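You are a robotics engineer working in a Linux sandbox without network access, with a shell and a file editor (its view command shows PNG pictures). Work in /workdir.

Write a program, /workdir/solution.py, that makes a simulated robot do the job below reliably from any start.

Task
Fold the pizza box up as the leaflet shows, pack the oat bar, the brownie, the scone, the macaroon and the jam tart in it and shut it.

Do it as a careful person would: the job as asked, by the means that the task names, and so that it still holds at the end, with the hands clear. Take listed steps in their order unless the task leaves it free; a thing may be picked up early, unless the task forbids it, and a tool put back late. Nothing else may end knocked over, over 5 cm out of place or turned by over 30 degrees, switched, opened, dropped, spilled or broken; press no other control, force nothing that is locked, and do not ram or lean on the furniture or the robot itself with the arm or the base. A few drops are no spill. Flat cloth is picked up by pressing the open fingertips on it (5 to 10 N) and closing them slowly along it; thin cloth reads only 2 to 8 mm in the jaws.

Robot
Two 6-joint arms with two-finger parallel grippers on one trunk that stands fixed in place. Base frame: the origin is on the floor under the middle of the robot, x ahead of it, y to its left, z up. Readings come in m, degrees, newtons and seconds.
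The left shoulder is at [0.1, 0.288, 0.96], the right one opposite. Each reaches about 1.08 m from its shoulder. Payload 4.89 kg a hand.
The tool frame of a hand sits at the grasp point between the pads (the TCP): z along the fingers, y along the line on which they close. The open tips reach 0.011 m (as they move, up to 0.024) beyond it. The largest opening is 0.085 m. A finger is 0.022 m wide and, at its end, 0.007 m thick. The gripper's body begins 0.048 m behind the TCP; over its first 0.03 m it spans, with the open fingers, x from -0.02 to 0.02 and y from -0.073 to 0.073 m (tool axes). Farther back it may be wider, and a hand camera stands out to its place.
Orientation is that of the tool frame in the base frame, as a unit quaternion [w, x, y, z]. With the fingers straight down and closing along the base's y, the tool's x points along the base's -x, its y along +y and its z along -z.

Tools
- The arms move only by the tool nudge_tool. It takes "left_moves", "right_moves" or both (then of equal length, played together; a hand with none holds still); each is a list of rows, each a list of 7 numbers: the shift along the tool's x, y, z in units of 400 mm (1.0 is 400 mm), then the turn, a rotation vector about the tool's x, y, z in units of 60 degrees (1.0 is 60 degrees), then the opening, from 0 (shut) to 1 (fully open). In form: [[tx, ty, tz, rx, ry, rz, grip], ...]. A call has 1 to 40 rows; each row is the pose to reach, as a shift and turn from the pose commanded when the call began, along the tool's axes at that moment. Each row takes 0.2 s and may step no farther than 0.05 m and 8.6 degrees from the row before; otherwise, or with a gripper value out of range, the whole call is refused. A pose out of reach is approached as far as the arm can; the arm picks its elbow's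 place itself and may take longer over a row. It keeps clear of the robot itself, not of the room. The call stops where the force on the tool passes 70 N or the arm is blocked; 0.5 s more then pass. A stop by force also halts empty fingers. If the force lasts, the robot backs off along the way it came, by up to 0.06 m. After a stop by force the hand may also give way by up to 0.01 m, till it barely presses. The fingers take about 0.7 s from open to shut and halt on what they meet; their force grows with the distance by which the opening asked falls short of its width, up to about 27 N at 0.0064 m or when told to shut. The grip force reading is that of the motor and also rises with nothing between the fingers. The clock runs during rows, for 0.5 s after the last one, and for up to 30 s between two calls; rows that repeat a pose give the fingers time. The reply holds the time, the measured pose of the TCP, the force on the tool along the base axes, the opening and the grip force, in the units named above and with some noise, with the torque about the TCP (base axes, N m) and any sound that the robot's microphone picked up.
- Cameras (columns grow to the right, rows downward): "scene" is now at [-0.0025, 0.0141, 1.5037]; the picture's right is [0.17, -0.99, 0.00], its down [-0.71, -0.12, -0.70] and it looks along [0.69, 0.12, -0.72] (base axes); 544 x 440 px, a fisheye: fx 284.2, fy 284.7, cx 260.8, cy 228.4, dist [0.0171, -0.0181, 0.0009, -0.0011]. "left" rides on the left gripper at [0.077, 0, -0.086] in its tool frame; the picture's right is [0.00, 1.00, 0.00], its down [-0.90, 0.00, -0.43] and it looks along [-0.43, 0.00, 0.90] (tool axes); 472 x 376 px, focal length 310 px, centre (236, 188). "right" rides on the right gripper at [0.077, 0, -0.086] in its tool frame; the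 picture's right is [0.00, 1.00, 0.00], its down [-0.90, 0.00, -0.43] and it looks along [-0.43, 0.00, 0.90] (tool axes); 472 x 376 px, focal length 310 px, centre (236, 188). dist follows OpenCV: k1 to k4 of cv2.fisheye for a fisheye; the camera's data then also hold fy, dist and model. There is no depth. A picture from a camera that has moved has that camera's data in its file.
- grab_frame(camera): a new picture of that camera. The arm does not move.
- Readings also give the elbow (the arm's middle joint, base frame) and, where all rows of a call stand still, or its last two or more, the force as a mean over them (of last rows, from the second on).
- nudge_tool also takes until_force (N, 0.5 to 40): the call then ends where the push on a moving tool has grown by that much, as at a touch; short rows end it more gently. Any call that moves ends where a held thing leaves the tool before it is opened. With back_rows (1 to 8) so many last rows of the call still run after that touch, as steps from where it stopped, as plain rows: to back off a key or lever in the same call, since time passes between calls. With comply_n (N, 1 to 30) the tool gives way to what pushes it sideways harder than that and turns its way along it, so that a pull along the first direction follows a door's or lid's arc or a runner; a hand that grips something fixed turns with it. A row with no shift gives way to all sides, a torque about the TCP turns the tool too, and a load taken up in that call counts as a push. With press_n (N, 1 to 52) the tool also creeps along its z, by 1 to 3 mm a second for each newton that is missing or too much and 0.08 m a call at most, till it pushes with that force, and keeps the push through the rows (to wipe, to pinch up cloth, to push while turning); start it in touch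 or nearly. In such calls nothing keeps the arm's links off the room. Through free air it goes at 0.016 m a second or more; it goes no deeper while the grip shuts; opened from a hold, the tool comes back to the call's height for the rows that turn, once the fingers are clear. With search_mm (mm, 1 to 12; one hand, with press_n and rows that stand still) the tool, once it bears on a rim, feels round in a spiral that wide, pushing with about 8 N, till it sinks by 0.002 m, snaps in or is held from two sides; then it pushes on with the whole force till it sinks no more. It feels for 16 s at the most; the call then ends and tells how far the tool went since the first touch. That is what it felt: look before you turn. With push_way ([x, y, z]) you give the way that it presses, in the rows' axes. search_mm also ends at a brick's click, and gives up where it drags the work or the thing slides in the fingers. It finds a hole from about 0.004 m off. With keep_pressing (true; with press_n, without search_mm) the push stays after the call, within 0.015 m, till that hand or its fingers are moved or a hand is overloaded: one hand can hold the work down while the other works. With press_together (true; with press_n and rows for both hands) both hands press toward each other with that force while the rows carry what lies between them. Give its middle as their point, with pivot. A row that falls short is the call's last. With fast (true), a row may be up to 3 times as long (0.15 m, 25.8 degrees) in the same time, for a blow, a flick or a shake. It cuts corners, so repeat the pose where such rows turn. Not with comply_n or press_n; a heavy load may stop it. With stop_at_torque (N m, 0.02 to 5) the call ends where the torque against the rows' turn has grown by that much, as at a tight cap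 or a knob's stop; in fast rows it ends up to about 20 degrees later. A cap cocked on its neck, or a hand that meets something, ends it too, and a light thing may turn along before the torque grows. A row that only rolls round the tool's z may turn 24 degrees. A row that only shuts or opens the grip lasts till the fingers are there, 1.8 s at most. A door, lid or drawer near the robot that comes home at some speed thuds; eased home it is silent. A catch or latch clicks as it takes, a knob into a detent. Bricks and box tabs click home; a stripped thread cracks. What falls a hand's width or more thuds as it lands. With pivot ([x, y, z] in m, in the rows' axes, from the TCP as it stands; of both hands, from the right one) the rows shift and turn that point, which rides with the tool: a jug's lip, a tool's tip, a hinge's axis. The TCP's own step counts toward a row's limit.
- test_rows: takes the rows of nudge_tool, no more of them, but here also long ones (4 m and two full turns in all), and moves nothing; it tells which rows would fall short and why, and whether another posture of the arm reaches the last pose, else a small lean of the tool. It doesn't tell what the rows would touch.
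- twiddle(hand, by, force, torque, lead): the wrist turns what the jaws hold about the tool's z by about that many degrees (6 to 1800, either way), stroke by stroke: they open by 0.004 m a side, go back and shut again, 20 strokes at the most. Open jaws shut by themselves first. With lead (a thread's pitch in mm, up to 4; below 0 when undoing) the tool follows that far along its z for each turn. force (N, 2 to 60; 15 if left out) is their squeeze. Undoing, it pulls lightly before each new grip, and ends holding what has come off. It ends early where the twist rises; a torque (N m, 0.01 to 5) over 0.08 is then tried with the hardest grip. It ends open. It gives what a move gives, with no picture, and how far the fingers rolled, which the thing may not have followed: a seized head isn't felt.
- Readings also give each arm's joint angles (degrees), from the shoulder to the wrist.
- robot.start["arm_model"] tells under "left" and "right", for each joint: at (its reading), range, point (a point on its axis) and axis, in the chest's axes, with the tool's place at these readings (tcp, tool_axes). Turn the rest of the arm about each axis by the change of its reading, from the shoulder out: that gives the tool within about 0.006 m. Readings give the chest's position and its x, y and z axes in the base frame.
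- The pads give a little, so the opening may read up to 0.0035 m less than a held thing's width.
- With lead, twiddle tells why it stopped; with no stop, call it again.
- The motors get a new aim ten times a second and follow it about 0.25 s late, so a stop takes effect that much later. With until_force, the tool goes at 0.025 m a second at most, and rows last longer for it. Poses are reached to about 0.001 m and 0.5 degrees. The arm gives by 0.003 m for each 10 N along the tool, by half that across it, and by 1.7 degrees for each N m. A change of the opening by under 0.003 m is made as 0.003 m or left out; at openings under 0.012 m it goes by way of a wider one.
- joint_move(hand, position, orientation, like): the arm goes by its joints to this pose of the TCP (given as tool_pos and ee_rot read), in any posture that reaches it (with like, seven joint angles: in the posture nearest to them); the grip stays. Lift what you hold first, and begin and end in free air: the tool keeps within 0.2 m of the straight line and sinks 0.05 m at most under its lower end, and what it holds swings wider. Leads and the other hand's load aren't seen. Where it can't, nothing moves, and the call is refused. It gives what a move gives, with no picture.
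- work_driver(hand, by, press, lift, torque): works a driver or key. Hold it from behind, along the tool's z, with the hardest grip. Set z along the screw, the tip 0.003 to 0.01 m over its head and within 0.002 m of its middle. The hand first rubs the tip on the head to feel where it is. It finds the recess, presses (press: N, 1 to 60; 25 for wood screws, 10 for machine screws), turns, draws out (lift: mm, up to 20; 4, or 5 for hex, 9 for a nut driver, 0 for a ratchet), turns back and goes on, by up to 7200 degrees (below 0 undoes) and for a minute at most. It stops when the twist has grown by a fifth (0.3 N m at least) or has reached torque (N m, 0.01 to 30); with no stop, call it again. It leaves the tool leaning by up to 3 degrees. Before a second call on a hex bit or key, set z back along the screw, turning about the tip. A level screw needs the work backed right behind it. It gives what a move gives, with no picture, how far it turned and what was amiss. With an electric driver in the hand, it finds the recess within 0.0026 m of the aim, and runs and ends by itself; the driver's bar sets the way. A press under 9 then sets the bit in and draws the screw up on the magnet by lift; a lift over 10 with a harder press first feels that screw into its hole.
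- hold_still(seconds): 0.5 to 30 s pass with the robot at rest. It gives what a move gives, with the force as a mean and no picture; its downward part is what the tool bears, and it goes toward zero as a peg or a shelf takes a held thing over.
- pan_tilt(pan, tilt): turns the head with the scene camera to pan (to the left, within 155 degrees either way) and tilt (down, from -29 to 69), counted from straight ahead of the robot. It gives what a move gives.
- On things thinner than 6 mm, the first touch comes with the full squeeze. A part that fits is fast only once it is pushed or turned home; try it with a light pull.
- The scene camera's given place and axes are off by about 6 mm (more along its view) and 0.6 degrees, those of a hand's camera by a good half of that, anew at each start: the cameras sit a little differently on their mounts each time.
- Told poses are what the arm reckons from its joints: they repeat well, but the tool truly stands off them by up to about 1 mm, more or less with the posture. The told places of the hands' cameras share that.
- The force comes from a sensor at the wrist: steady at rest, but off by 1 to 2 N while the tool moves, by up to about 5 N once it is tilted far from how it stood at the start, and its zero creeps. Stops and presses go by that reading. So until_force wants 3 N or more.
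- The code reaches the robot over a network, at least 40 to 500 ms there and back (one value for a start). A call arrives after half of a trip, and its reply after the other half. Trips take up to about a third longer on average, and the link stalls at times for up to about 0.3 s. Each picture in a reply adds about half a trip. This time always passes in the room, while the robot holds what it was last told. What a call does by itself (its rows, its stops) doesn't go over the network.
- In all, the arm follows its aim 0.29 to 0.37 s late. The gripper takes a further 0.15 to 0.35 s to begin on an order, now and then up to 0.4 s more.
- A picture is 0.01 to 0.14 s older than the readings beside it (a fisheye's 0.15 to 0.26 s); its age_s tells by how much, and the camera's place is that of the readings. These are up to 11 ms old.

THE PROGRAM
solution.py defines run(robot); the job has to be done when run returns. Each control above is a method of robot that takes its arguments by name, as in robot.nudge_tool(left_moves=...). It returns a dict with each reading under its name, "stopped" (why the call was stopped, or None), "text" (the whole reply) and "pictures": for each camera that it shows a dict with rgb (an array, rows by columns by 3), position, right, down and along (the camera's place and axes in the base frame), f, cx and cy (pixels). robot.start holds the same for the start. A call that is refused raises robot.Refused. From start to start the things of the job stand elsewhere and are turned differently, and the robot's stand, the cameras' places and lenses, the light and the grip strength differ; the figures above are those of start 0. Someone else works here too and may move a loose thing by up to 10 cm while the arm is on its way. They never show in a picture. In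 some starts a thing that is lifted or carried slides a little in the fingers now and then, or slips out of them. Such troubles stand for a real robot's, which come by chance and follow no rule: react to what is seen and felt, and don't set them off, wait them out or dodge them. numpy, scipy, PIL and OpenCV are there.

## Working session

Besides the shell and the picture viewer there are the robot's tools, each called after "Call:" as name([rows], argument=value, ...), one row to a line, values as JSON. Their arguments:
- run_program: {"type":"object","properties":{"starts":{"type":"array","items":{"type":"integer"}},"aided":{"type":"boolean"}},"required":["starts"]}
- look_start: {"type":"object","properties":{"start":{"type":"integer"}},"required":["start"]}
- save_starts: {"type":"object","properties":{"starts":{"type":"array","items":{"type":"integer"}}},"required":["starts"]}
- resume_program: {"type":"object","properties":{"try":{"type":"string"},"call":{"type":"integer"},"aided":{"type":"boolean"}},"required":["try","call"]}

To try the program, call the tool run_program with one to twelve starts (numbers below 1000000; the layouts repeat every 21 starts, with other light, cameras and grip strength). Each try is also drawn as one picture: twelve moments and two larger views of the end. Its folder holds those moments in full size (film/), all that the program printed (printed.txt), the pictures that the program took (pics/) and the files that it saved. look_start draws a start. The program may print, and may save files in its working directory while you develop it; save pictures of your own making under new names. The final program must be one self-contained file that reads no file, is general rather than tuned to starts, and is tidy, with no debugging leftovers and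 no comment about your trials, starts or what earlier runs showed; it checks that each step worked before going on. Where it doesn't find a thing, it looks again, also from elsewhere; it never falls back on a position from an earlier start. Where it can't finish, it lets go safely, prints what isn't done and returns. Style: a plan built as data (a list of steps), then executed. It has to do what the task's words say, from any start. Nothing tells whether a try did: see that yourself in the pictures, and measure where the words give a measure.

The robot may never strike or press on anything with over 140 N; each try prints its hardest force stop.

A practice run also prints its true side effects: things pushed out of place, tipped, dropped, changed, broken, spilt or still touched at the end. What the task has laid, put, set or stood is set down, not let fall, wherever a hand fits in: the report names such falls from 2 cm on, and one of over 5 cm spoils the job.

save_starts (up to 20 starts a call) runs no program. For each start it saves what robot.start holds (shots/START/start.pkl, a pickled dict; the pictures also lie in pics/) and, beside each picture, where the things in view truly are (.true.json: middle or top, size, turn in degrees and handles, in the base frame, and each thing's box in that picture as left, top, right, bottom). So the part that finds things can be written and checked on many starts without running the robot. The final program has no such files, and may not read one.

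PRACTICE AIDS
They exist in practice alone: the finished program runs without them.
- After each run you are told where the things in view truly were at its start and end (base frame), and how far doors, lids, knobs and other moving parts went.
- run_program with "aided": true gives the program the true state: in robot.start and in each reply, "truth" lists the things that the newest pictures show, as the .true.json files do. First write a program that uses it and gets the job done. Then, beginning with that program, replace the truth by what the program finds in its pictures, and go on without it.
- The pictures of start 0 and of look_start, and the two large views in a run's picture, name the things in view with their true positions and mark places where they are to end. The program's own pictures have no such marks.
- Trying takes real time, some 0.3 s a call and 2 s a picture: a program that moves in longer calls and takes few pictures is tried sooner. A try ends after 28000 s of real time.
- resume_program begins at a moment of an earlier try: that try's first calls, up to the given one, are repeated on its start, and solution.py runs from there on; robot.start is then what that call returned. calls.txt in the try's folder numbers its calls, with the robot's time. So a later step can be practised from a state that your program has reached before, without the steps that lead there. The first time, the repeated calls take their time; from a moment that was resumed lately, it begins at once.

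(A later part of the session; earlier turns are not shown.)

```bash
cd /workdir && cat src/c_motion.py
```

```text
# ---------------------------------------------------------------- keeping clear

ROOMY = 0.02
CLEAR = 0.1                                   # height over the table at which a hand is free to travel
HIGH = 1.24                                   # height at which a hand hides nothing from the head
TRUNK = Block(np.array([-0.13, 0, 0.3]), np.eye(3), np.array([0.3, 0.55, 0.5]))
CAMERA_PLACE = np.array([0.077, 0, -0.086])
CAMERA_AXES = np.stack([Y, unit([-0.9, 0, -0.43]), unit([-0.43, 0, 0.9])], 1)


class Option(NamedTuple):
    """One way to do a stroke: the hand, the choices made, their cost and the poses that the hand passes."""
    hand: str
    choice: tuple
    cost: float
    poses: list


def sweep(hand, poses):
    """The arm's balls at each pose; None if one is out of reach or the wrist would pass its limit."""
    rolls = []
    for pose in poses:
        rolls.append(roll_of(hand, pose))
        if rolls[-1] is None:
            return None
    if np.abs(np.unwrap(rolls, period=360)).max() > ROLL_LIMIT:
        return None
    return [balls(hand, pose) for pose in poses]


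class Cell:
    """The robot together with what it knows of the table and the things on it."""

    def __init__(self, robot):
        self.rig = Rig(robot)
        self.mounts = {camera: np.zeros(8) for camera in (*HANDS, "scene")}
        self.whites = {camera: [] for camera in self.mounts}
        self.table = None
        self.fixtures = {}         # blocks that must not be touched
        self.carton = None
        self.fresh = False         # whether the carton has been held, and left alone, since it was last seen
        self.holder = None         # the hand that presses the carton down
        self.berth = None          # how the carton was last slid, and where it then lay
        self.springs = []          # angles that its panels may spring to if the work on them is broken off
        self.unsure = []           # those that they may have sprung to by now
        self.pastries = {}         # where each pastry was last seen
        self.packed = {}           # place and turn in the box of those that are in it
        self.vacated = []          # the places from which those were taken
        self.doubt = 0.0           # how much chance weighs in a choice, so that another attempt goes another way
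        self.chance = np.random.default_rng(0)

    @property
    def top(self):
        return self.table.corner[2]

    def carton_blocks(self):
        """The carton's panels as they should stand, and as they may have sprung wherever no hand is."""
        arms = np.vstack([self.body(hand) for hand in HANDS])
        sprung = [block for angles in self.unsure for block in self.carton.folded(angles).blocks()]
        return self.carton.blocks() + [block for block in sprung if block_gap(arms, [block]) > 0.005]

    def room_gap(self, body, blocks=(), without=()):
        top = self.table.block((0, 0, -0.1), (self.table.depth, self.table.length, 0))
        fixtures = [block for name, block in self.fixtures.items() if name not in without]
        return min(block_gap(body[FINGER_BALLS:], [top]), block_gap(body, [*fixtures, *blocks]))

    def widen(self):
        """Keep farther from the walls and the trunk from now on."""
        for name, block in self.fixtures.items():
            if name not in ("board", "leaflet"):
                self.fixtures[name] = block._replace(rounding=min(block.rounding + 0.008, 0.024))

    def body(self, hand):
        pose = self.rig.aim[hand]
        for back in np.arange(0, 0.2, 0.01):
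            body = balls(hand, pose.shifted(back * unit(SHOULDER[hand] - pose.p)))
            if body is not None:
                return body
        return hand_balls(pose.grip) * [0, 0, 0, 1] + [*pose.p, 0.1]

    # Routes

    def blend(self, hand, start, goal, vias):
        """Poses from start to goal by way of (share of the turn, place) points; None if out of reach."""
        rolls = [roll_of(hand, start), roll_of(hand, goal)]
        if rolls[0] is None:
            rolls[0] = MIRROR[hand] * self.rig.reading[hand + "_joint angles"][-1]
        tilt = math.degrees(math.acos(np.clip(start.R[:, 2] @ goal.R[:, 2], -1, 1)))
        stops, poses = [(0.0, start.p), *vias, (1.0, goal.p)], []
        for (t0, p0), (t1, p1) in zip(stops, stops[1:]):
            count = math.ceil(max(np.linalg.norm(p1 - p0) / 0.035,
                                  (t1 - t0) * math.hypot(tilt, rolls[1] - rolls[0]) / 7, 1))
            for k in np.arange(1, count + 1) / count:
                t = t0 + (t1 - t0) * k
                poses.append(rolled_pose(hand, p0 + (p1 - p0) * k, unit(start.R[:, 2] * (1 - t) + goal.R[:, 2] * t),
                                         rolls[0] * (1 - t) + rolls[1] * t, goal.grip))
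                if poses[-1] is None:
                    return None
        return poses

    def route(self, hand, goal):
        """The shortest way found that keeps clear of everything."""
        start, other, blocks = self.rig.aim[hand], self.body(OTHER[hand]), self.carton_blocks()

        def gap(pose):
            body = balls(hand, pose)
            if body is None:
                return ROOMY
            return min(self.room_gap(body, blocks), ball_gap(body, other), body[:FINGER_BALLS, 2].min() - self.top - 0.02)

        wanted = min(ROOMY, gap(start) - 0.003, gap(goal) - 0.003)
        home = level(SHOULDER[hand] - (start.p + goal.p) / 2)
        chance, best, best_gap = self.chance, None, -1.0
        for size in (0, *np.linspace(0.03, 0.3, 300)):
            shares = np.sort(chance.choice([0, 0, 0.25, 0.5, 0.75, 1, 1], chance.integers(1, 4) if size else 0))
            vias = [(chance.choice([t, 0.5]) if len(shares) == 1 else t, start.p + (goal.p - start.p) * t
                     + size * (chance.uniform(0, 1) * Z + chance.uniform(-0.1, 1) * home
                               + chance.uniform(-1, 1) * cross(Z, home))) for t in shares]
            poses = self.blend(hand, start, goal, vias)
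            if poses is None:
                continue
            least = 1.0
            for k in chance.permutation(len(poses)):
                least = min(least, gap(poses[k]))
                if least < min(best_gap, wanted):
                    break
            if least >= wanted:
                return poses
            if least > best_gap:
                best, best_gap = poses, least
        return best if best_gap > 0.006 else None

    def join(self, hand, goal):
        """Go to a pose while the other hand stays where it is."""
        self.rig.settle(hand)
        poses = self.route(hand, goal)
        if poses is None:
            raise NoWay(f"there is no free way for the {hand} hand")
        self.rig.move(hand, poses, step=0.045)
        self.rig.settle(hand)

    def travel(self, hand, goal):
        if hand == self.holder:
            self.let_go()
        try:
            self.join(hand, goal)
        except NoWay:
            self.park(OTHER[hand])
            self.join(hand, goal)

    def park(self, hand, avoid=None, height=HIGH):
        """Take a hand back toward its shoulder, clear of the balls to avoid."""
        if hand == self.holder:
            self.let_go()
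        self.rig.settle(hand)
        now = self.rig.aim[hand]
        avoid = self.body(OTHER[hand]) if avoid is None else np.vstack([avoid, self.body(OTHER[hand])])
        roll, places = np.clip(roll_of(hand, now) or 0, -120, 120), []
        for bearing in range(-75, 46, 15):
            p = SHOULDER[hand] + 0.38 * swing(X, Y, bearing)[0]
            pose = rolled_pose(hand, np.array([p[0], p[1], height]), -Z, roll, now.grip)
            body = balls(hand, pose)
            places.append((2 * min(self.room_gap(body), 0.05) + min(ball_gap(body, avoid), 0.15)
                           - 0.0003 * abs(bearing - math.degrees(math.asin(self.table.inward[1]))), pose))
        for _, pose in sorted(places, key=lambda place: -place[0])[:2]:
            poses = self.route(hand, pose)
            if poses:
                self.rig.move(hand, poses, step=0.045)
                return True
        return False

    def make_way(self, hand, swept):
        """Clear the other hand out of the balls that this one will sweep."""
        if self.holder != OTHER[hand] and ball_gap(swept, self.body(OTHER[hand])) < 2 * ROOMY:
            self.park(OTHER[hand], swept, self.top + 0.3)

    def rise(self, hand):
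        self.rig.shift(hand, max(self.top + CLEAR + 0.002 - self.rig.aim[hand].p[2], 0) * Z, step=0.03)

    def rank(self, options, blocks, without=()):
        """The options that can be done, best first, each with its score and the balls that it sweeps."""
        ranked = []
        for option in options:
            bodies = sweep(option.hand, option.poses)
            if bodies is not None:
                gap = min(self.room_gap(body, blocks, without) for body in bodies)
                if gap > 0.001:
                    score = min(gap, ROOMY) - option.cost + self.chance.uniform(0, self.doubt)
                    ranked.append((score, option, np.vstack(bodies)))
        return sorted(ranked, key=lambda entry: -entry[0])

    def options(self, stroke, choices, hands=HANDS):
        """stroke(carton, *choice) gives a cost and poses."""
        made = [(choice, *stroke(self.carton, *choice)) for choice in itertools.product(*choices)]
        return [Option(hand, *entry) for hand in hands for entry in made]

    # Looking

    def view(self, camera):
        view = View(camera, self.rig.picture(camera), np.vstack([self.body(hand) for hand in HANDS]), self.mounts[camera])
        self.whites[camera].append(view.palest())
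        view.white = np.median(self.whites[camera], 0)
        return view

    def foresee(self, hand, pose):
        """The view that a hand would have from a pose."""
        right, down, along = (pose.R @ CAMERA_AXES).T
        picture = {**self.rig.robot.start["pictures"][hand], "position": pose.p + pose.R @ CAMERA_PLACE,
                   "right": right, "down": down, "along": along}
        arms = [balls(hand, pose), *([self.body(self.holder)] if self.holder else [])]
        return View(hand, picture, np.vstack(arms), np.zeros(8))

    def viewpoints(self, hands, target, distance, slant=0):
        """Poses that point a hand's camera at a target, about slant degrees off the vertical; the best first."""
        options = []
        for hand, (lean, veer), roll in itertools.product(
                hands, [(0, 0), *itertools.product((18, 36), (0, -50, 50))], range(0, 360, 30)):
            home = level(SHOULDER[hand] - target)
            R = axes(leaning(turn(Z, veer) @ home, lean), turn(Z, roll) @ home)
            along = R @ CAMERA_AXES[:, 2]
            pose = Pose(target - distance * along - R @ CAMERA_PLACE, R, 1.0)
            cost = 0.0004 * abs(math.degrees(math.acos(-along[2])) - slant) + 0.0001 * lean
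            effort = 0.00004 * degrees_between(R, self.rig.aim[hand].R) + 0.01 * np.linalg.norm(pose.p - self.rig.aim[hand].p)
            options.append(Option(hand, (), cost + effort, [pose]))
        return [(score, option, body) for score, option, body in self.rank(options, self.carton_blocks())
                if score + option.cost > 0.012 and (not self.holder or ball_gap(body, self.body(self.holder)) > ROOMY)]

    def telling(self, carton, view, marks):
        """Which marks have bare table behind them and run across the carton, and which run along it."""
        points, edge, _ = mark_places(carton, marks)
        behind = view.place + (points - view.place) * ((self.top - view.place[2]) / (points[:, 2:] - view.place[2]))
        depth, along, _ = self.table.local(behind).T
        bare = (depth > 0.015) & (along > 0.015) & (along < self.table.length - 0.015)
        for centre, R, half, rounding in self.fixtures.values():
            bare &= (np.abs((behind - centre) @ R)[:, :2] > half[:2] + rounding + 0.008).any(1)
        across, tipped = np.abs(edge @ carton.x) > 0.6, marks_of(marks, ["base"] if carton.angles["base"] else [])
        return bare & across & ~tipped, bare & ~across

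    def best_views(self, hands, focus, slant=0, watch=()):
        """Viewpoints sorted by how much of the carton's contour they show, and how plainly the watched angles."""
        rated, bent = [], self.carton.folded({name: self.carton.angles[name] - 10 for other in watch for name in other})
        for score, option, body in self.viewpoints(hands, self.carton.at(*focus), 0.33, slant)[:48 if watch else 24]:
            view = self.foresee(option.hand, option.poses[0])
            marks = contour(self.carton, view)
            across, along = self.telling(self.carton, view, marks)
            moved = ((contour_pixels(bent, view, marks) - contour_pixels(self.carton, view, marks)) * marks[:, 6:]).sum(1)
            plain = np.minimum(np.abs(moved[across | along]), 8).sum()
            rated.append((score + 0.0008 * min(across.sum(), 40) + 0.0005 * min(along.sum(), 60) + 0.0002 * min(plain, 150),
                          option, body))
        return sorted(rated, key=lambda entry: -entry[0])

    def agrees(self, carton, matches, loose=()):
        """Whether the marks that must show were found, leaving out the panels whose angles are in doubt."""
        for view, marks, hits in matches:
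            firm = ~marks_of(marks, loose)
            for expected in self.telling(carton, view, marks):
                if hits[expected & firm].sum() < 0.5 * (expected & firm).sum() - 3:
                    return False
        return True

    def fit(self, view, watch):
        """Fit the carton to a view; watch lists other angles that panels may have. Returns whether it fits."""
        loose = sorted({name for other in watch for name in other})
        play = {name: 3.0 for name, angle in self.carton.angles.items() if angle} | dict.fromkeys(loose, 7.0)
        best = (-1.0, None, None)
        for angles in [{}, *watch]:
            carton, matches = fit_carton(self.carton.folded(angles), [view], play)
            found = expected = 1
            for _, marks, hits in matches:
                bare = np.logical_or(*self.telling(carton, view, marks))
                found, expected = found + hits[bare].sum(), expected + bare.sum()
            if found / expected > best[0] + 0.04:
                best = (found / expected, carton, matches)
            if best[0] > 0.88:
                break
        _, carton, matches = best
        if not self.agrees(carton, matches, loose):
            return False
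        self.carton = self.carton.placed(carton.centre, carton.yaw).folded({name: carton.angles[name] for name in loose})
        return True

    def look(self, hands=HANDS, focus=(0, 0), watch=(), slant=0):
        """Take a hand's camera over the carton and bring the carton's place and the watched angles up to date."""
        tried = []
        for _, option, body in self.best_views([hand for hand in hands if hand != self.holder], focus, slant, watch):
            if any(degrees_between(R, option.poses[0].R) < 40 for R in tried):
                continue
            tried.append(option.poses[0].R)
            self.make_way(option.hand, body)
            self.travel(option.hand, option.poses[0])
            if self.fit(self.view(option.hand), watch):
                self.fresh = bool(self.holder)
                return
            if len(tried) == 2:
                break
        raise Failed("the carton is not seen where it should be")

    def glance(self, camera):
        """Make sure, from where a camera is, that the carton has not been moved since the last look."""
        view = self.view(camera)
        carton, matches = fit_carton(self.carton, [view], {n: 3.0 for n, angle in self.carton.angles.items() if angle})
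        shift = np.linalg.norm(carton.centre - self.carton.centre)
        say("     glance", camera, self.agrees(carton, matches), round(shift, 4))
        if not self.agrees(carton, matches) or shift > (0.012 if camera == "scene" else 0.008):
            raise Failed("the carton has been moved")

    # Sharing the work between the hands

    def alone(self, stroke, choices, blocks=(), without=()):
        """Choose a one-handed stroke, clear the other hand out of its way and go to its first pose."""
        self.let_go()
        ranked = self.rank(self.options(stroke, choices), blocks, without)
        if not ranked:
            raise OutOfReach("it is out of reach")
        _, option, swept = ranked[0]
        self.make_way(option.hand, swept)
        self.travel(option.hand, option.poses[0])
        return option

    def holds(self, hand, spots):
        """Ways to press the carton down with two fingertips at one of the spots."""
        for k, spot in enumerate(spots):
            point = self.carton.at(*spot, CARD)
            if self.table.local(point)[0] < 0.035:
                continue
            home = level(SHOULDER[hand] - point)
            for veer, lean, flip in itertools.product(range(-80, 81, 20), (12, 25, 35, 43), (1, -1)):
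                toward = turn(Z, veer) @ home
                R = axes(leaning(toward, lean), flip * toward)
                p = point - R[:, 2] * tip_depth(0.5)
                p[2] = point[2] + tip_reach(R, -Z, 0.5)
                pose = Pose(p, R, 0.5)
                yield Option(hand, (), 0.001 * k + 0.00005 * abs(lean - 25), [pose.shifted(0.085 * Z), pose])

    def team(self, options, spots, moving, states):
        """Choose a stroke and a hold that keep clear of each other, and of the carton in the states that it passes."""
        passed = [block for state in states for block in self.carton.folded(state).blocks()]
        strokes = self.rank(options, self.carton.blocks(without=moving))
        best = (-1.0, None, None, None)
        for hand in HANDS:
            own = [stroke for stroke in strokes if stroke[1].hand == hand]
            if not own:
                continue
            holds = self.rank(self.holds(OTHER[hand], spots), passed)
            if self.holder == OTHER[hand] and any(np.linalg.norm(self.carton.at(*spot) - self.held_at()) < 0.025
                                                  for spot in spots):
                body = self.body(self.holder)
                if block_gap(body, passed) > 0.004:
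                    holds.insert(0, (min(block_gap(body, passed), ROOMY) + 0.012, None, body))
            for (score, option, swept), (hold_score, hold, body) in itertools.product(own, holds):
                if score + hold_score + 1.5 * ROOMY > best[0]:
                    gap = ball_gap(swept, body)
                    total = score + hold_score + 1.5 * min(gap, ROOMY)
                    if gap > 0.006 and total > best[0]:
                        best = (total, option, hold, body)
        if best[1] is None:
            raise OutOfReach("the hands cannot both get at it")
        return best[1:]

    def hold(self, option, body):
        self.let_go()
        self.make_way(option.hand, body)
        self.travel(option.hand, option.poses[0])
        if self.rig.move(option.hand, [option.poses[1].shifted(0.004 * Z)], step=0.005, until_force=8):
            raise Failed("something is under the holding hand")
        self.holder = option.hand
        self.rig.press(self.holder, 40, keep_pressing=True)

    def together(self, stroke, choices, spots, moving, states):
        """Choose as team does, press the carton down, look at it and go to the stroke's first pose."""
        for _ in range(3):
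            before = self.carton
            option, hold, body = self.team(self.options(stroke, choices), spots, moving, states)
            if hold:
                self.hold(hold, body)
            elif self.rig.force(self.holder)[2] < 25:
                self.rig.press(self.holder, 40, keep_pressing=True)
            if not self.fresh:
                self.look([option.hand], focus=(0, np.clip(spots[0][1], -0.16, 0)))
            if np.linalg.norm(self.carton.centre - before.centre) < 0.006 and abs(self.carton.yaw - before.yaw) < 2:
                poses = stroke(self.carton, *option.choice)[1]
                self.travel(option.hand, poses[0])
                if self.holder:
                    self.fresh = False
                    self.springs = [{name: KEEPS * angle for name, angle in state.items()} for state in states]
                    return option.hand, option.choice, poses
        raise Failed("the carton does not stay where it is held")

    def held_at(self):
        pose = self.rig.aim[self.holder]
        return pose.p + pose.R[:, 2] * tip_depth(pose.grip)

    def let_go(self):
        hand, self.holder, self.fresh = self.holder, None, False
        if hand:
            self.rig.shift(hand, 0.035 * Z, step=0.012)
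            self.rig.settle(hand)
            self.rise(hand)


# ---------------------------------------------------------------- getting one's bearings

def head_view(cell, point):
    cell.rig.take(cell.rig.robot.pan_tilt(pan=math.degrees(math.atan2(point[1], point[0])), tilt=45))
    return cell.view("scene")


def clear_view(cell, centre):
    """A head view of a place, after swinging in toward the middle any arm that hides what lies round it."""
    eye, points = head_view(cell, centre).place, grid(centre, X, (0.25, 0.25), 0.05)
    for hand in HANDS:
        now, other, fixtures = cell.rig.aim[hand], cell.body(OTHER[hand]), list(cell.fixtures.values())
        best = (in_sight(eye, unit(centre - eye), points, cell.body(hand)).mean() + 0.1, [])
        for bearing in (15, 30):
            p = SHOULDER[hand] + 0.38 * swing(X, Y, MIRROR[hand] * bearing)[0]
            way = cell.blend(hand, now, rolled_pose(hand, np.array([p[0], p[1], HIGH]), -Z, 0, now.grip), [])
            bodies = [balls(hand, pose) for pose in way or ()]
            if bodies and all(min(ball_gap(body, other), block_gap(body, fixtures)) > ROOMY for body in bodies):
                best = max(best, (in_sight(eye, unit(centre - eye), points, bodies[-1]).mean(), way), key=lambda entry: entry[0])
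        cell.rig.move(hand, best[1], step=0.045)
    return cell.view("scene")


def measure_room(cell, view):
    """The table, and what stands on it and may stand round it."""
    table = cell.table = find_table(view, cell.carton)
    length, depth = table.length, table.depth
    cell.fixtures = {
        "trunk": TRUNK,
        "left wall": table.block((-1.5, length + 0.002, -0.7), (1, length + 0.5, 1.2)),
        "right wall": table.block((-1.5, -0.5, -0.7), (1, -0.09, 1.2)),
        "right post": table.block((-0.05, -0.5, -0.7), (1, 0, 1.2)),
        "back wall": table.block((depth, -0.5, -0.7), (1, length + 0.5, 1.2)),
        "leaflet": find_leaflet(view, cell.carton, table),
        "board": find_board(view, cell.carton, table),
    }


def feel_table(cell):
    """The table's height, from a touch on the carton's base."""
    def stroke(carton, veer, lean, flip):
        toward = turn(Z, veer) @ -carton.x
        R = axes(leaning(toward, lean), flip * toward)
        pose = Pose(carton.at(0, 0, CARD) + Z * tip_reach(R, -Z), R)
        return 0.0004 * lean, [pose.shifted(0.08 * Z), pose.shifted(0.012 * Z)]

    hand, _, _, poses = cell.alone(stroke, [(0, -60, 60), (0, 15, 30), (1, -1)])
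    cell.rig.move(hand, poses[1:], step=0.02)
    if not cell.rig.shift(hand, -0.024 * Z, step=0.001, until_force=4):
        raise Failed("the table was not felt")
    height = cell.rig.tip_height(hand) - CARD
    cell.rise(hand)
    return height


def survey(cell):
    """Find the blank and the room with the head, then the blank's exact place and the cameras' with both hands."""
    for hand in HANDS:
        if cell.fixtures:
            cell.park(hand)
        else:
            cell.rig.shift(hand, (HIGH - cell.rig.aim[hand].p[2]) * Z)
    found = []
    for pan in (-15, 25, -55, 60):
        ahead = Carton(0.7 * swing(X, Y, pan)[0] + TABLE_HEIGHT * Z, 0)
        found.append(search_carton(head_view(cell, ahead.centre), ahead, 0.45, np.arange(-180, 180, 5)))
        if found[-1][0] > 0.09:
            break
    guess = max(found, key=lambda entry: entry[0])[1]
    views = [clear_view(cell, guess.centre)]
    score, guess = search_carton(views[0], guess, 0.25, np.arange(-180, 180, 5))
    if score < 0.06:
        raise Failed("the blank was not found")
    cell.carton = fit_carton(guess, views, {})[0]
    measure_room(cell, views[0])
    for hand in sorted(HANDS, key=lambda hand: np.linalg.norm(SHOULDER[hand] - cell.carton.centre)):
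        choices, taken = cell.best_views([hand], (0, -0.02), slant=15), []
        for _ in range(min(3, len(choices))):
            _, option, body = max(choices, key=lambda entry: entry[0] + 0.0005 * min(
                [degrees_between(R, entry[1].poses[0].R) for R in taken] + [130]))
            taken.append(option.poses[0].R)
            cell.make_way(hand, body)
            cell.travel(hand, option.poses[0])
            views.append(cell.view(hand))
    cell.carton, matches = fit_carton(cell.carton, views, {}, cell.mounts, height_play=0.01)
    measure_room(cell, views[0])
    if not cell.agrees(cell.carton, matches[1:]):
        raise Failed("the views of the blank do not agree")
    centre = np.array([*cell.carton.centre[:2], feel_table(cell)])
    cell.carton = fit_carton(cell.carton.placed(centre, cell.carton.yaw), views, {}, cell.mounts)[0]
    measure_room(cell, views[0])
    for hand in HANDS:
        cell.rig.correct(hand, np.array([*cell.mounts[hand][6:], 0]))


def find_again(cell):
    """Lift both hands out of the head's view, search for the carton and look at it closely."""
    for hand in HANDS:
        cell.park(hand)
    view = clear_view(cell, cell.carton.centre)
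    score, guess = max((search_carton(view, cell.carton.folded(angles), 0.16, np.arange(-40, 41, 4))
                        for angles in [{}, *cell.unsure]), key=lambda entry: entry[0])
    note("again", round(score, 3), guess.centre - cell.carton.centre, guess.yaw - cell.carton.yaw)
    if score > 0.05:
        cell.carton = guess.placed(fit_carton(guess, [view], {})[0].centre, guess.yaw)
    cell.look(watch=cell.unsure)
    cell.unsure = []
```

```bash
cd /workdir && cat src/d_fold.py
```

```text
# ---------------------------------------------------------------- folding the tray

GIVE = 0.00036     # how far the arm yields sideways, in m for each N
TABS = 2           # on the inner wall; each clicks as it enters its slot
FLIPS = (1, -1)


def finger_axes(out, outward, sideways, flip):
    """Tool axes that turn the shut fingers' narrow side toward a crease, and their cost."""
    z = -Z - out * math.tan(math.radians(outward)) - cross(Z, out) * math.tan(math.radians(sideways))
    return axes(z, flip * out), 0.0004 * abs(outward) + 0.0003 * abs(sideways)


def lift_edge(cell, name, alongs, spots, to=55):
    """Pry a flat panel off the table: push on its edge toward the crease and take it up by friction."""
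    rig, length = cell.rig, PANELS[name].length

    def stroke(carton, along, *lean):
        crease, out, _ = carton.crease(name, along)
        R, cost = finger_axes(out, *lean)
        sideways = cross(Z, out)
        edge = crease + out * length - Z * CARD / 2 - sideways * (R[:, 2] @ sideways) * tip_depth(0)
        pose = Pose(edge + out * tip_reach(R, -out) + Z * tip_reach(R, -Z), R)
        return 2 * cost + 0.001 * alongs.index(along), [
            pose.shifted(0.008 * out + 0.08 * Z), pose.shifted(0.008 * out), pose.shifted(length * (swing(out, Z, to)[0] - out))]

    hand, _, poses = cell.together(stroke, [alongs, (0, -8, 5), (0, -12, 12, -24, 24, -34, 34), FLIPS], spots,
                                   with_children(name), [{name: to}])
    out = cell.carton.crease(name)[1]

    def along_arc(start, radius, angles, **options):
        rig.move(hand, [start.shifted(radius * (swing(out, Z, a)[0] - out)) for a in angles], **options)
        return (rig.force(hand) - idle) @ swing(out, Z, angles[-1])[0]

    for below in (0.005, 0.0, 0.005, 0.0):
        rig.move(hand, [poses[1].shifted(0.006 * Z)], step=0.025)
        if rig.shift(hand, -0.011 * Z, step=0.001, until_force=4):
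            rig.shift(hand, 0.0004 * Z, dwell=1)
        else:
            rig.shift(hand, (0.005 - below) * Z, dwell=1)
        idle = rig.force(hand)
        if not rig.shift(hand, -0.016 * out, step=0.001, until_force=4):
            raise Failed(f"the edge of the {name} was not felt")
        rig.shift(hand, -13 * GIVE * out - 0.0012 * Z, step=0.002, dwell=2)
        push = (rig.force(hand) - idle) @ out
        rig.shift(hand, -(17 - push) * GIVE * out, step=0.002, dwell=2)
        start = rig.aim[hand]
        radius = length - (rig.place(hand) - start.p) @ out
        borne = along_arc(start, radius, (5, 11, 18, 25), dwell=1)
        note("pried", name, hand, round(push, 1), round(borne, 1))
        if borne > 3:
            more = max(14 - borne, 0) * GIVE
            borne = along_arc(start.shifted(-more * out), radius - more, np.linspace(30, to, 6), dwell=7)
            note("lifted", round(borne, 1))
        rig.shift(hand, 0.025 * out + 0.005 * Z, step=0.02)
        if borne > 3:
            cell.rise(hand)
            cell.carton = cell.carton.folded({name: 20})
            return
        rig.settle(hand)
    raise Failed(f"the {name} did not come up with the finger")


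def behind_panel(R, crease, out, length, angle, lap, table):
    """The pose in which the shut fingers bear on the outer face of a panel that stands at this angle."""
    away, face = swing(out, Z, angle)
    up, along = -R[:, 2], cross(Z, out)
    up = unit(up - along * (up @ along))
    point = crease + length * away - face * CARD / 2 - lap * (up if up @ face > 0 else away)
    corners = tip_corners(R)
    p = point - corners[np.argmax(corners @ (face - out if angle < 90 else face))]
    p -= along * ((p + R[:, 2] * tip_depth(0) - crease) @ along)
    p[2] = max(p[2], table + CARD / 2 + tip_reach(R, -Z))
    return Pose(p, R)


def push_over(cell, name, alongs, spots, to):
    """Push a lifted panel well past the upright and keep it there, so that it springs back to about upright."""
    rig, begin = cell.rig, np.clip(cell.carton.angles[name] - 12, 8, 45)

    def arc(carton, along, R, angles):
        crease, out, _ = carton.crease(name, along)
        return [behind_panel(R, crease, out, PANELS[name].length, a, 0.01, cell.top) for a in angles]

    def stroke(carton, along, *lean):
        out = carton.crease(name)[1]
        R, cost = finger_axes(out, *lean)
        poses = arc(carton, along, R, (begin, 60, 90, 115, to))
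        first = poses[0].shifted(0.008 * out)
        return cost + 0.001 * alongs.index(along), [first.shifted(0.075 * Z), first, *poses, poses[2].shifted(0.05 * Z)]

    hand, (along, *_), poses = cell.together(stroke, [alongs, (0, -12, 15, 28), (0, -15, 15, -28, 28), FLIPS], spots,
                                             with_children(name), either(name, 60, 90, 115, to))
    idle = rig.force(hand)
    rig.move(hand, [poses[1], *arc(cell.carton, along, poses[0].R, np.arange(to, begin, -5)[::-1])], step=0.02, dwell=1)
    borne = np.linalg.norm(rig.force(hand) - idle)
    note("pushed", name, hand, round(borne, 1))
    probe(cell)
    rig.wait(9)
    rig.move(hand, arc(cell.carton, along, poses[0].R, np.arange(to, 69, -8)), step=0.025)
    cell.rise(hand)
    cell.carton = cell.carton.folded({name: KEEPS * (to - 4) if borne > 1.8 else 0})


def fold_up(cell, name, alongs, spots, rest, least):
    """Fold a panel that lies on the table so that it comes to rest at an angle, and no lower than least."""
    to = 4 + rest / KEEPS
    for _ in range(3):
        if cell.carton.angles[name] < 12:
            lift_edge(cell, name, alongs, spots)
        push_over(cell, name, alongs, spots, to)
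        cell.look(focus=(0, np.clip(spots[0][1], -0.16, 0)), watch=either(name, 68, 50, 20, 0))
        if cell.carton.angles[name] > least:
            return
        to = min(to + min(rest - cell.carton.angles[name], 4) / KEEPS, 166)
    raise Failed(f"the {name} does not stay up")


def fold_ear(cell, name, spots, to):
    """Pinch an ear from above and turn it about its crease."""
    rig, side, now = cell.rig, PANELS[name].parent, cell.carton.angles[name]

    def pinch(carton, angle, flip, lean, grip=0.0, over=0.0):
        upright = carton.folded({side: np.clip(carton.angles[side], 86, 89.5)})
        crease, out, inner = upright.crease(name)
        up, away = upright.plate(side)[2], swing(out, inner, angle)[0]
        wrist = swing(up, away, lean)[0]
        return Pose(crease + 0.038 * away + (0.013 + over) * up + tip_depth(0) * wrist, axes(-wrist, flip * away), grip)

    def stroke(carton, *grasp):
        return 0.0008 * abs(grasp[1]), [pinch(carton, now, *grasp, 0.55, 0.045), pinch(carton, now, *grasp, 0.55),
                                        *(pinch(carton, a, *grasp) for a in (45, 80, 115, to)),
                                        pinch(carton, 92, *grasp, 0.25, 0.045)]

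    hand, grasp, poses = cell.together(stroke, [FLIPS, (0, -8, 8, -16, 16)], spots, with_children(side),
                                       either(name, now, 90, to))
    if rig.move(hand, [poses[1]], step=0.005, until_force=6):
        raise Failed(f"the fingers came down on the {name}")
    rig.grip(hand, 0)
    if not 0.001 < rig.width(hand) < 0.006:
        raise Failed(f"the {name} is not between the fingers")
    rig.move(hand, [pinch(cell.carton, a, *grasp) for a in np.linspace(now, to, 20)])
    note("ear", name, hand, rig.width(hand), rig.force(hand))
    probe(cell)
    rig.wait(9)
    held = 0.001 < rig.width(hand) < 0.006
    rig.move(hand, [pinch(cell.carton, a, *grasp) for a in np.linspace(to, 92, 9)])
    rig.grip(hand, 0.25)
    rig.move(hand, [poses[-1]], step=0.025)
    if not held:
        raise Failed(f"the {name} slipped out of the fingers")
    cell.carton = cell.carton.folded({name: KEEPS * to})


def wall_state(wall, roll):
    return {"front wall": wall, "wall top": roll / 3, "inner wall": roll * 2 / 3}


FRONT = [*with_children("front wall"), "near front ear", "far front ear"]


def raise_front(cell, spots):
    """Get under the inner wall, stand the front wall up against the ears and start the roll."""
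    rig = cell.rig
    states = [(0, 16), (10, 20), (20, 22), (35, 24), (50, 25), (65, 25), (80, 25), (90, 30), (91, 50), (91, 70), (91, 90)]
    if cell.carton.angles["inner wall"] < 12:
        lift_edge(cell, "inner wall", (0,), spots)

    def arc(carton, R):
        return [behind_panel(R, carton.folded(wall_state(wall, roll)).crease("inner wall")[0], carton.y,
                             PANELS["inner wall"].length, wall + roll, 0.012, cell.top) for wall, roll in states]

    def stroke(carton, outward, *lean):
        R, cost = finger_axes(carton.y, outward, *lean)
        poses = arc(carton, R)
        first = poses[0].shifted(0.012 * carton.y)
        return cost - 0.0008 * outward, [first.shifted(0.08 * Z), first, *poses[::2], poses[-1].shifted(0.06 * Z)]

    hand, _, poses = cell.together(stroke, [(22, 10), (0, -15, 15, -28, 28), FLIPS], spots, FRONT,
                                   [wall_state(*state) for state in states[::3]])
    way, idle = arc(cell.carton, poses[0].R), rig.force(hand)
    rig.move(hand, [poses[1]], step=0.025)
    rig.move(hand, way, step=0.006, dwell=1)
    borne = np.linalg.norm(rig.force(hand) - idle)
    note("front", hand, round(borne, 1))
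    probe(cell)
    rig.move(hand, [*way[-2:3:-1], way[4].shifted(0.02 * cell.carton.y + 0.03 * Z)], step=0.02)
    cell.rise(hand)
    if borne < 2:
        raise Failed("the front wall was not felt")
    cell.carton = cell.carton.folded(wall_state(49, 36))


def top_press(carton, x, lean, back, roll):
    """A push down on the top of the front wall with the shut fingertips."""
    R = axes(turn(carton.x, back) @ leaning(carton.x, lean), turn(Z, roll) @ carton.y)
    corners = tip_corners(R)
    lowest = corners[corners[:, 2] < corners[:, 2].min() + 0.004].mean(0)
    pose = Pose(carton.at(x, 0.092, 0.05) - lowest * [1, 1, 0] + Z * tip_reach(R, -Z), R)
    return 0.0001 * abs(lean) + 0.0004 * abs(back) + 0.002 * (roll % 180 > 0), [pose.shifted(0.05 * Z), pose]


def roll_wall(cell, spots):
    """Roll the inner wall over with one finger while the other backs the front wall, squeeze it and click it home."""
    rig, wide = cell.rig, 0.47

    def astride(carton, R, x, y, z, grip):
        """Fingers on both sides of the front wall, the outer pad at y and the tips at height z."""
        tips = carton.at(x, y - grip * STROKE / 2, z)
        return Pose(tips - carton.x * (R[:, 2] @ carton.x) * tip_depth(grip) + Z * tip_reach(R, -Z, grip), R, grip)

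    def on_inner_wall(carton, R, x, wall, roll):
        point, _, away, face = carton.folded(wall_state(wall, roll)).plate("inner wall")
        touch = point + 0.032 * away - face * CARD / 2 - carton.centre
        return astride(carton, R, x, touch @ carton.y + 0.007 + wide * STROKE, touch[2], wide)

    def presses(hand, pinch):
        """The other hand's pushes on the wall's top that keep clear of this hand's pinch."""
        body = balls(hand, pinch)
        gaps = [(score, option, ball_gap(swept, body)) for score, option, swept in tops[OTHER[hand]]]
        return sorted(((score + 1.5 * min(gap, ROOMY), option) for score, option, gap in gaps if gap > 0.005),
                      key=lambda entry: -entry[0])

    def stroke(carton, x, lean, flip):
        R = axes(leaning(carton.x, lean), flip * carton.x)
        first = on_inner_wall(carton, R, x, 35, 36).shifted(0.015 * carton.y)
        pinch = astride(carton, R, x, 0.099, 0.013, 0.14)
        helped = [presses(hand, pinch) for hand in HANDS if roll_of(hand, pinch) is not None]
        cost = 0.0005 * abs(lean) - min((found[0][0] if found else -1 for found in helped), default=-1)
        return cost, [first.shifted(0.04 * Z), first, on_inner_wall(carton, R, x, 90, 70),
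                      astride(carton, R, x, 0.0995, 0.026, wide), pinch]

    places = [x for x in (-0.07, -0.048, 0.048, 0.07) if cell.table.local(cell.carton.at(x, 0.09))[0] > 0.005]
    tops = {hand: cell.rank(cell.options(top_press, [places, (0, -15, 15, -28, 28, -40, 40), (0, -10, 10), (0, 90, 180, 270)],
                                         [hand]), []) for hand in HANDS}
    hand, (x, _, _), poses = cell.together(stroke, [(0.04, 0.02, -0.02), (0, -12, 12), FLIPS], spots, FRONT,
                                           [wall_state(86, roll) for roll in (62, 110)])
    carton, R, helpers = cell.carton, poses[0].R, presses(hand, poses[-1])
    if not helpers:
        raise Failed("the other hand cannot get at the wall's top")
    raising = [on_inner_wall(carton, R, x, *state) for state in ((45, 42), (55, 50), (70, 55), (85, 60), (90, 70))]
    rig.move(hand, [poses[1], *raising], step=0.008)
    rig.move(hand, [astride(carton, R, x, 0.0995, z, wide) for z in (0.055, 0.026)], step=0.003, dwell=2)
    rig.move(hand, [astride(carton, R, x, 0.099, 0.026, grip) for grip in np.linspace(wide, 0.14, 22)], dwell=4)
    rig.move(hand, [poses[-1]], step=0.004)
    rig.grip(hand, 0)
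    note("rolled", hand, x, rig.width(hand), rig.force(hand))
    probe(cell)
    cell.carton = carton.folded(wall_state(90, 180))
    try:
        if not 0.007 < rig.width(hand) < 0.012:
            raise Failed("the inner wall did not roll over")
        click_home(cell, hand, helpers[0][1].choice)
    except Failed:
        if rig.clicks < TABS:
            cell.carton = carton.folded(wall_state(51, 100))
            raise
    finally:
        rig.grip(hand, 0.4)
        cell.rise(hand)
    walls = ("near side", "far side", "near front ear", "far front ear", *with_children("front wall"))
    cell.carton = carton.folded(dict.fromkeys(walls, 90.0))


def click_home(cell, pinching, choice):
    """Push the top of the pinched front wall down, and ease the pinch, until its tabs are in their slots."""
    rig, hand = cell.rig, OTHER[pinching]
    above, pose = top_press(cell.carton, *choice)[1]
    cell.let_go()
    cell.join(hand, above)
    rig.move(hand, [pose.shifted(0.008 * Z)], step=0.02)
    try:
        for grip, newtons in ((0, 30), (0, 50), (0.125, 52), (0.125, 15), (0, 52), (0.125, 52)):
            rig.grip(pinching, grip, dwell=2)
            if grip and rig.clicks >= TABS:
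                break
            rig.press(hand, newtons, keep_pressing=True)
            note("top", grip, newtons, rig.place(hand)[2] - pose.p[2], rig.width(pinching), rig.clicks)
    finally:
        rig.shift(hand, 0.05 * Z, step=0.015)
    if rig.clicks < TABS:
        raise Failed("the tabs did not click home")
```

```bash
cd /workdir && cat src/e_lid.py
```

```text
# ---------------------------------------------------------------- moving the carton and working its lid

def slide(cell, name, depth, nose, middle, elbow_room=0.0):
    """Pinch an upright wall and slide the carton square to the table, its base's middle this far from the edge.
    It goes to the place midway between the arms, plus middle, as far as nose keeps it off the board."""
    rig, table = cell.rig, cell.table
    cell.let_go()
    cell.look()
    start = cell.carton
    centre, R, half, _ = cell.fixtures["board"]
    board = table.local(centre + (grid(np.zeros(3), X, (1, 1), 0.05) * half) @ R.T).reshape(-1, 3)
    room = board[board[:, 0] < depth + 0.2, 1].min(initial=table.length) - nose
    along = min(room, middle - (table.corner + depth * table.inward)[1] / table.R[1, 1])
    while np.linalg.norm((table.corner + table.R @ (depth, along - 0.1, 0) - SHOULDER["right"])[:2]) < elbow_room:
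        depth += 0.005
    yaw = start.yaw + math.degrees(math.atan2(table.inward @ start.y, table.inward @ start.x))

    def way_by(aside):
        stops = [start.centre, table.corner + table.R @ (depth, min(along, table.local(start.centre)[1]) - aside, 0),
                 table.corner + table.R @ (depth, along, 0)]
        turned = [start.placed(stops[0] + (stops[1] - stops[0]) * t, start.yaw + (yaw - start.yaw) * t)
                  for t in np.linspace(0, 1, 5)]
        return turned + [start.placed(stops[2], yaw)]

    def board_gap(carton):
        return block_gap(np.c_[mark_places(carton, MARKS)[0], np.zeros(len(MARKS))], [cell.fixtures["board"]])

    way = max((way_by(aside) for aside in (0, 0.02, 0.04, 0.06)), key=lambda way: min(0.015, *map(board_gap, way[1:])))

    def pinch(carton, along, lean, flip):
        point, sideways, away, face = carton.plate(name)
        R = axes(-swing(away, sideways, lean)[0], flip * sideways)
        point = point + along * sideways + 0.03 * away + (0.0035 if name == "front wall" else 0) * face
        return Pose(point - R[:, 2] * tip_depth(0), R)

    def stroke(_, along, lean, flip):
        grasps = [pinch(carton, along, lean, flip) for carton in way]
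        return 0.0002 * abs(lean) + 0.05 * abs(along), [grasps[0].shifted(0.06 * Z).opened(0.5), grasps[0].opened(0.5),
                                                         *grasps, grasps[-1].shifted(0.06 * Z).opened(0.4)]

    hand, _, _, poses = cell.alone(stroke, [(0, -0.04, 0.04), (0, -15, 15, -30, 30), FLIPS])
    cell.glance(hand)
    if rig.move(hand, poses[1:2], step=0.005, until_force=5):
        raise Failed(f"the fingers came down on the {name}")
    rig.grip(hand, 0)
    if not 0.001 < rig.width(hand) < 0.012:
        raise Failed(f"the {name} is not between the fingers")
    rig.move(hand, poses[2:-1], step=0.012)
    rig.grip(hand, 0.4)
    rig.move(hand, poses[-1:], step=0.025)
    cell.carton = way[-1]
    cell.look()
    if abs(table.local(cell.carton.centre)[0] - depth) > 0.008 or abs(cell.carton.yaw - yaw) > 3:
        raise Failed("the carton did not come along")
    cell.berth = (name, depth, nose, middle, elbow_room), cell.carton.centre, cell.carton.yaw


def adrift(cell, allowed):
    """Whether the carton lies off the place to which it was last slid."""
    return cell.berth and np.linalg.norm(cell.carton.centre - cell.berth[1]) + 0.002 * abs(cell.carton.yaw - cell.berth[2]) > allowed


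def lid_state(total):
    return {"back wall": min(total, 90), "lid": max(total - 90, 0)}


def raise_lid(cell, spots, seconds):
    """Reach under the lid where it overhangs the table and swing it up with the back wall."""
    rig = cell.rig
    cell.carton = cell.carton.folded({"base": 0})
    if adrift(cell, 0.012):
        slide(cell, *cell.berth[0])
    width = 0.087 if cell.carton.angles["near wing"] > 45 else 0.117

    def under(carton, R, total):
        point, _, away, face = carton.folded(lid_state(total)).plate("lid")
        tips = point + 0.03 * away - carton.x * width - face * CARD / 2 + R[:, 2] * 0.012
        across = unit(cross(away, R[:, 2]))
        across *= np.sign(across @ face)
        return Pose(tips - across * tip_reach(R, across) - R[:, 2] * tip_depth(0), R)

    def stroke(carton, veer, lean, roll):
        z = leaning(turn(Z, veer) @ -carton.x, lean)
        arc = [under(carton, axes(z, turn(z, roll) @ Z), total) for total in (0, 25, 50, 75, 90)]
        beside = arc[0].shifted(-0.008 * Z - 0.035 * carton.x)
        cost = 0.0001 * abs(veer) + 0.0003 * abs(lean - 58) + 0.003 * (roll % 180 > 0)
        return cost, [beside.shifted(0.09 * Z), beside, arc[0].shifted(-0.008 * Z), *arc, arc[2].shifted(-0.05 * carton.x)]

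    hand, _, poses = cell.together(stroke, [(0, -20, 20, -35, 35, 50), (48, 56, 65), (0, 90, 180, 270)], spots,
                                   with_children("back wall"), [lid_state(total) for total in (50, 75, 92)])
    if adrift(cell, 0.012):
        raise Failed("the carton has left the table's edge")
    arc = [under(cell.carton, poses[0].R, total) for total in np.arange(0, 91, 5)]
    rig.move(hand, poses[1:3], step=0.015, dwell=1)
    idle = rig.force(hand)
    rig.move(hand, arc, dwell=1)
    borne = np.linalg.norm(rig.force(hand) - idle)
    note("raised", hand, borne)
    probe(cell)
    rig.wait(seconds)
    rig.move(hand, [*arc[:7:-1], arc[8].shifted(-0.05 * cell.carton.x)])
    cell.rise(hand)
    cell.carton = cell.carton.folded({"back wall": 38 if borne > 1.5 else 0})
    cell.look(focus=(0, -0.08), watch=either("back wall", 38, 31, 45, 24, 52, 12, 0))
    if cell.carton.angles["back wall"] < 18:
        raise Failed("the back wall did not stay up")


def lay_lid(cell, spots):
    """Lay the lid back on the table, which backs it while its wings and flap are folded; the tray then tips up a little."""
    begin = cell.carton.angles["back wall"] + 12

    def stroke(carton, x, sideways, flip):
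        R, cost = finger_axes(-carton.y, 0, sideways, flip)
        poses = []
        for total in np.linspace(begin, 0, 8):
            point, _, away, face = carton.folded(lid_state(total)).plate("lid")
            touch = point + 0.02 * away + x * carton.x + face * CARD / 2 + 0.011 * carton.y
            poses.append(Pose(touch - carton.x * (R[:, 2] @ carton.x) * tip_depth(0) + Z * tip_reach(R, -Z), R))
        return cost + 0.02 * abs(x), [poses[0].shifted(0.04 * Z), *poses]

    hand, _, poses = cell.together(stroke, [(0, 0.04), (0, -15, 15), FLIPS], spots, with_children("back wall"),
                                   [lid_state(begin - 12)])
    cell.rig.move(hand, poses[1:], step=0.01)
    cell.rig.press(hand, 14)
    cell.rig.wait(4)
    note("laid", hand, cell.rig.force(hand), cell.rig.tip_height(hand) - cell.top)
    cell.rise(hand)
    cell.carton = cell.carton.folded({"back wall": 0})
    cell.look(focus=(0, -0.12), watch=either("back wall", 6, 13, 24, 38))
    if cell.carton.angles["back wall"] > 12:
        raise Failed("the lid did not stay down")
    cell.carton = cell.carton.folded({"back wall": 0, "base": 0.5})


HELD_TO = 146                  # how far the lid is swung while the other hand bears on the front wall
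TUCKING = range(163, 171)      # the part of its swing in which the flap passes that wall's top
TUCKED = 174                   # how far it goes on before the flap is let go
AJAR = [{"back wall": wall, "lid": lid} for wall, lid in ((51, 50), (47, 30), (76, 58), (86, 76), (88, 92))]


def shut_by(carton):
    return carton.angles["back wall"] + carton.angles["lid"]


def press_home(cell, hand):
    """With a fingertip on the lid: push it down to its stop and give its creases time to set."""
    rig = cell.rig
    rig.press(hand, 12)
    note("home", rig.tip_height(hand) - cell.top, rig.force(hand))
    probe(cell, OTHER[hand])
    rig.wait(9)
    rig.shift(hand, 0.06 * Z, step=0.006)
    probe(cell, hand)
    cell.carton = cell.carton.folded({**lid_state(180), "near wing": 88, "far wing": 88, "flap": 90})


def swing_lid(cell):
    """One hand swings the lid over from behind its crease; the other bears on the front wall, then tucks the flap in."""
    rig, carton = cell.rig, cell.carton
    begin = 34 if carton.angles["lid"] < 15 else 60

    def swung(total):
        return carton.folded(lid_state(total))

    def behind(veer, x, roll, total):
        """Near the crease at first, which keeps the back wall up; farther out before the box is let go, which takes less force."""
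        point, _, away, face = swung(total).plate("lid")
        toward = turn(Z, veer) @ -carton.y
        z = leaning(toward, np.interp(total, (60, 150), (66, 30)))
        R = axes(z, turn(z, roll) @ toward)
        tips, out = R[:, 2] * tip_depth(0), np.interp(total, (HELD_TO - 3, HELD_TO), (0.045, 0.09))
        return Pose(point + out * away + x * carton.x - face * (CARD / 2 + tip_reach(R, face) - tips @ face) - tips, R)

    def push(_, veer, x, roll, back):
        arc = [behind(veer, x, roll, total) for total in (*np.linspace(begin, HELD_TO - 3, 5), HELD_TO, TUCKING[0], 180)]
        return 0.0001 * (abs(veer) + abs(roll)) + 0.05 * (abs(x) + back), [arc[0].shifted(-back * carton.y), *arc]

    def guide(_, x, lean, sideways, flip):
        """Above the front wall, on it, standing off, against the flap as it comes down, and away."""
        down = leaning(carton.y, lean)
        R = axes(down + carton.x * math.tan(math.radians(sideways)), flip * carton.y)
        tips = R[:, 2] * tip_depth(0)
        on_wall = Pose(carton.at(x, 0.096, 0.053) - tips - down * (tip_reach(R, down) - tips @ down), R)
        inner = tips - 0.011 * flip * R[:, 0] - 0.007 * abs(R[2, 1]) * Z
        tuck = []
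        for total in TUCKING:
            crease = swung(total).crease("flap")[0] - carton.centre
            drop = min(0.026, crease[2] - 0.056 - 0.015 * math.tan(math.radians(lean)))
            tuck.append(Pose(carton.at(x, crease @ carton.y + CARD / 2 - 0.12 * drop, crease[2] - drop) - inner, R))
        poses = [on_wall.shifted(0.05 * Z), on_wall, tuck[0].shifted(0.042 * carton.y), *tuck,
                 tuck[-1].shifted(0.02 * carton.y + 0.015 * Z), on_wall.shifted(0.05 * Z + 0.02 * carton.y)]
        return 0.0002 * abs(sideways) + 0.0003 * abs(lean - 24) + 0.05 * abs(x) + 0.02 * (flip < 0), poses

    def clears_lid(hood):
        meetings = [(1, HELD_TO - 12, ()), (1, HELD_TO, ()), (2, HELD_TO + 8, ()), (2, TUCKING[0], ()), (3, TUCKING[0], ["flap"])]
        return all(block_gap(balls(hood.hand, hood.poses[k])[4:], swung(total).blocks([*FRONT, *touched])) > 0.001
                   for k, total, touched in meetings)

    hand = min(HANDS, key=lambda hand: SHOULDER[hand] @ carton.y)
    pushes = cell.options(push, [(0, -20, 20, -35, 35, -50, 50), (0, -0.04, 0.04), (0, -30, 30), (0.04, 0.07, 0.1)], [hand])
    pushes = [entry for entry in cell.rank(pushes, []) if block_gap(balls(hand, entry[1].poses[0]), carton.blocks()) > 0.006]
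    guides = cell.options(guide, [(0, -0.045, 0.045), (24, 18, 30), (0, 15, -15, 28, -28, 40), FLIPS], [OTHER[hand]])
    guides = [entry for entry in cell.rank(guides, []) if clears_lid(entry[1])]
    pairs = [(a[0] + b[0] + 1.5 * min(gap, ROOMY), a[1], b[1], a[2])
             for a, b in itertools.product(pushes, guides) if (gap := ball_gap(a[2], b[2])) > 0.005]
    if not pairs:
        raise OutOfReach("the hands cannot both get at the lid")
    _, pusher, hood, swept = max(pairs, key=lambda pair: pair[0])
    above, on_wall, standing_off, *tucking = hood.poses
    note("lid", pusher.choice, hood.choice, len(pushes), len(guides), len(pairs))

    def swing_on(start, end):
        arc = [behind(*pusher.choice[:3], total) for total in np.linspace(start, end, 2 + int(end - start) // 3)]
        if rig.move(hand, arc, dwell=1, until_force=15):
            raise Failed("the lid catches on something")
        note("swung", end, rig.force(hand))
        probe(cell, hood.hand); probe(cell, hand)

    def tuck_in():
        cell.carton = swung(TUCKING[0])
        seen = cell.fit(cell.view(hood.hand), [lid_state(TUCKING[0] - 8)])
        slid = cell.carton.centre - carton.centre
        if not seen or np.linalg.norm(slid) > 0.018:
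            raise Failed("the box has slid away under the lid")
        *tuck, loose, away = (pose.shifted(slid) for pose in tucking)
        rig.move(hood.hand, tuck[:1], step=0.005, dwell=1)
        arc = [behind(*pusher.choice[:3], total) for total in range(TUCKING[0], TUCKED + 1)]
        rig.move_both({hand: arc, hood.hand: tuck + tuck[-1:] * (len(arc) - len(tuck))})
        note("tucked", rig.force(hand), rig.force(hood.hand))
        rig.move(hood.hand, [loose, away], step=0.012)

    cell.make_way(hand, swept)
    cell.travel(hand, pusher.poses[0])
    cell.join(hood.hand, above)
    cell.glance(hood.hand)
    rig.move(hood.hand, [on_wall.shifted(0.003 * Z)], step=0.02)
    rig.press(hood.hand, 22, keep_pressing=True)
    note("hood", hood.hand, rig.place(hood.hand) - on_wall.p)
    if abs(rig.place(hood.hand)[2] - on_wall.p[2] + 0.002) > 0.004:
        raise Failed("the guiding hand missed the front wall")
    cell.springs = AJAR
    try:
        rig.move(hand, pusher.poses[1:2], step=0.012)
        swing_on(begin, HELD_TO)
        rig.shift(hood.hand, 0.012 * Z + 0.006 * carton.y, step=0.006)
        rig.settle(hood.hand)
        rig.move(hood.hand, [standing_off], step=0.015)
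        swing_on(HELD_TO, TUCKING[0])
        tuck_in()
        swing_on(TUCKED, 180)
        press_home(cell, hand)
    finally:
        reached = np.argmin([np.linalg.norm(pose.p - rig.aim[hand].p) for pose in pusher.poses])
        rig.move(hand, pusher.poses[:reached][::-1], step=0.02)
        rig.trail[hand].clear()
        rig.trail[hood.hand].clear()


def press_lid(cell):
    """Push home a lid that stands ajar with its flap tucked in."""
    def stroke(carton, *lean):
        R, cost = finger_axes(carton.y, *lean)
        point, _, away, face = carton.plate("lid")
        pose = Pose(point + 0.1 * away - 0.006 * face - R[:, 2] * tip_depth(0) * [1, 1, 0] + Z * tip_reach(R, -Z), R)
        return cost, [pose.shifted(0.06 * Z), pose]

    hand, _, _, poses = cell.alone(stroke, [(0, -15, 15, -30), (0, -15, 15, -30, 30), FLIPS])
    cell.rig.move(hand, poses[1:], step=0.01)
    press_home(cell, hand)


def shut_lid(cell):
    cell.look(focus=(0, -0.02), watch=cell.springs or either("back wall", 37, 30, 44))
    if shut_by(cell.carton) < 160:
        swing_lid(cell)
    else:
        press_lid(cell)
    cell.rig.wait(5)
    cell.springs = cell.unsure = AJAR
    cell.look(watch=AJAR, slant=40)
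    cell.unsure = []
    if shut_by(cell.carton) < 177 or abs(cell.carton.angles["back wall"] - 88) > 5:
        raise Failed("the lid did not stay shut")


def clear_hands(cell):
    for hand in HANDS:
        if not cell.park(hand, height=cell.top + 0.3):
            raise Failed(f"the {hand} hand has no free way back")
```

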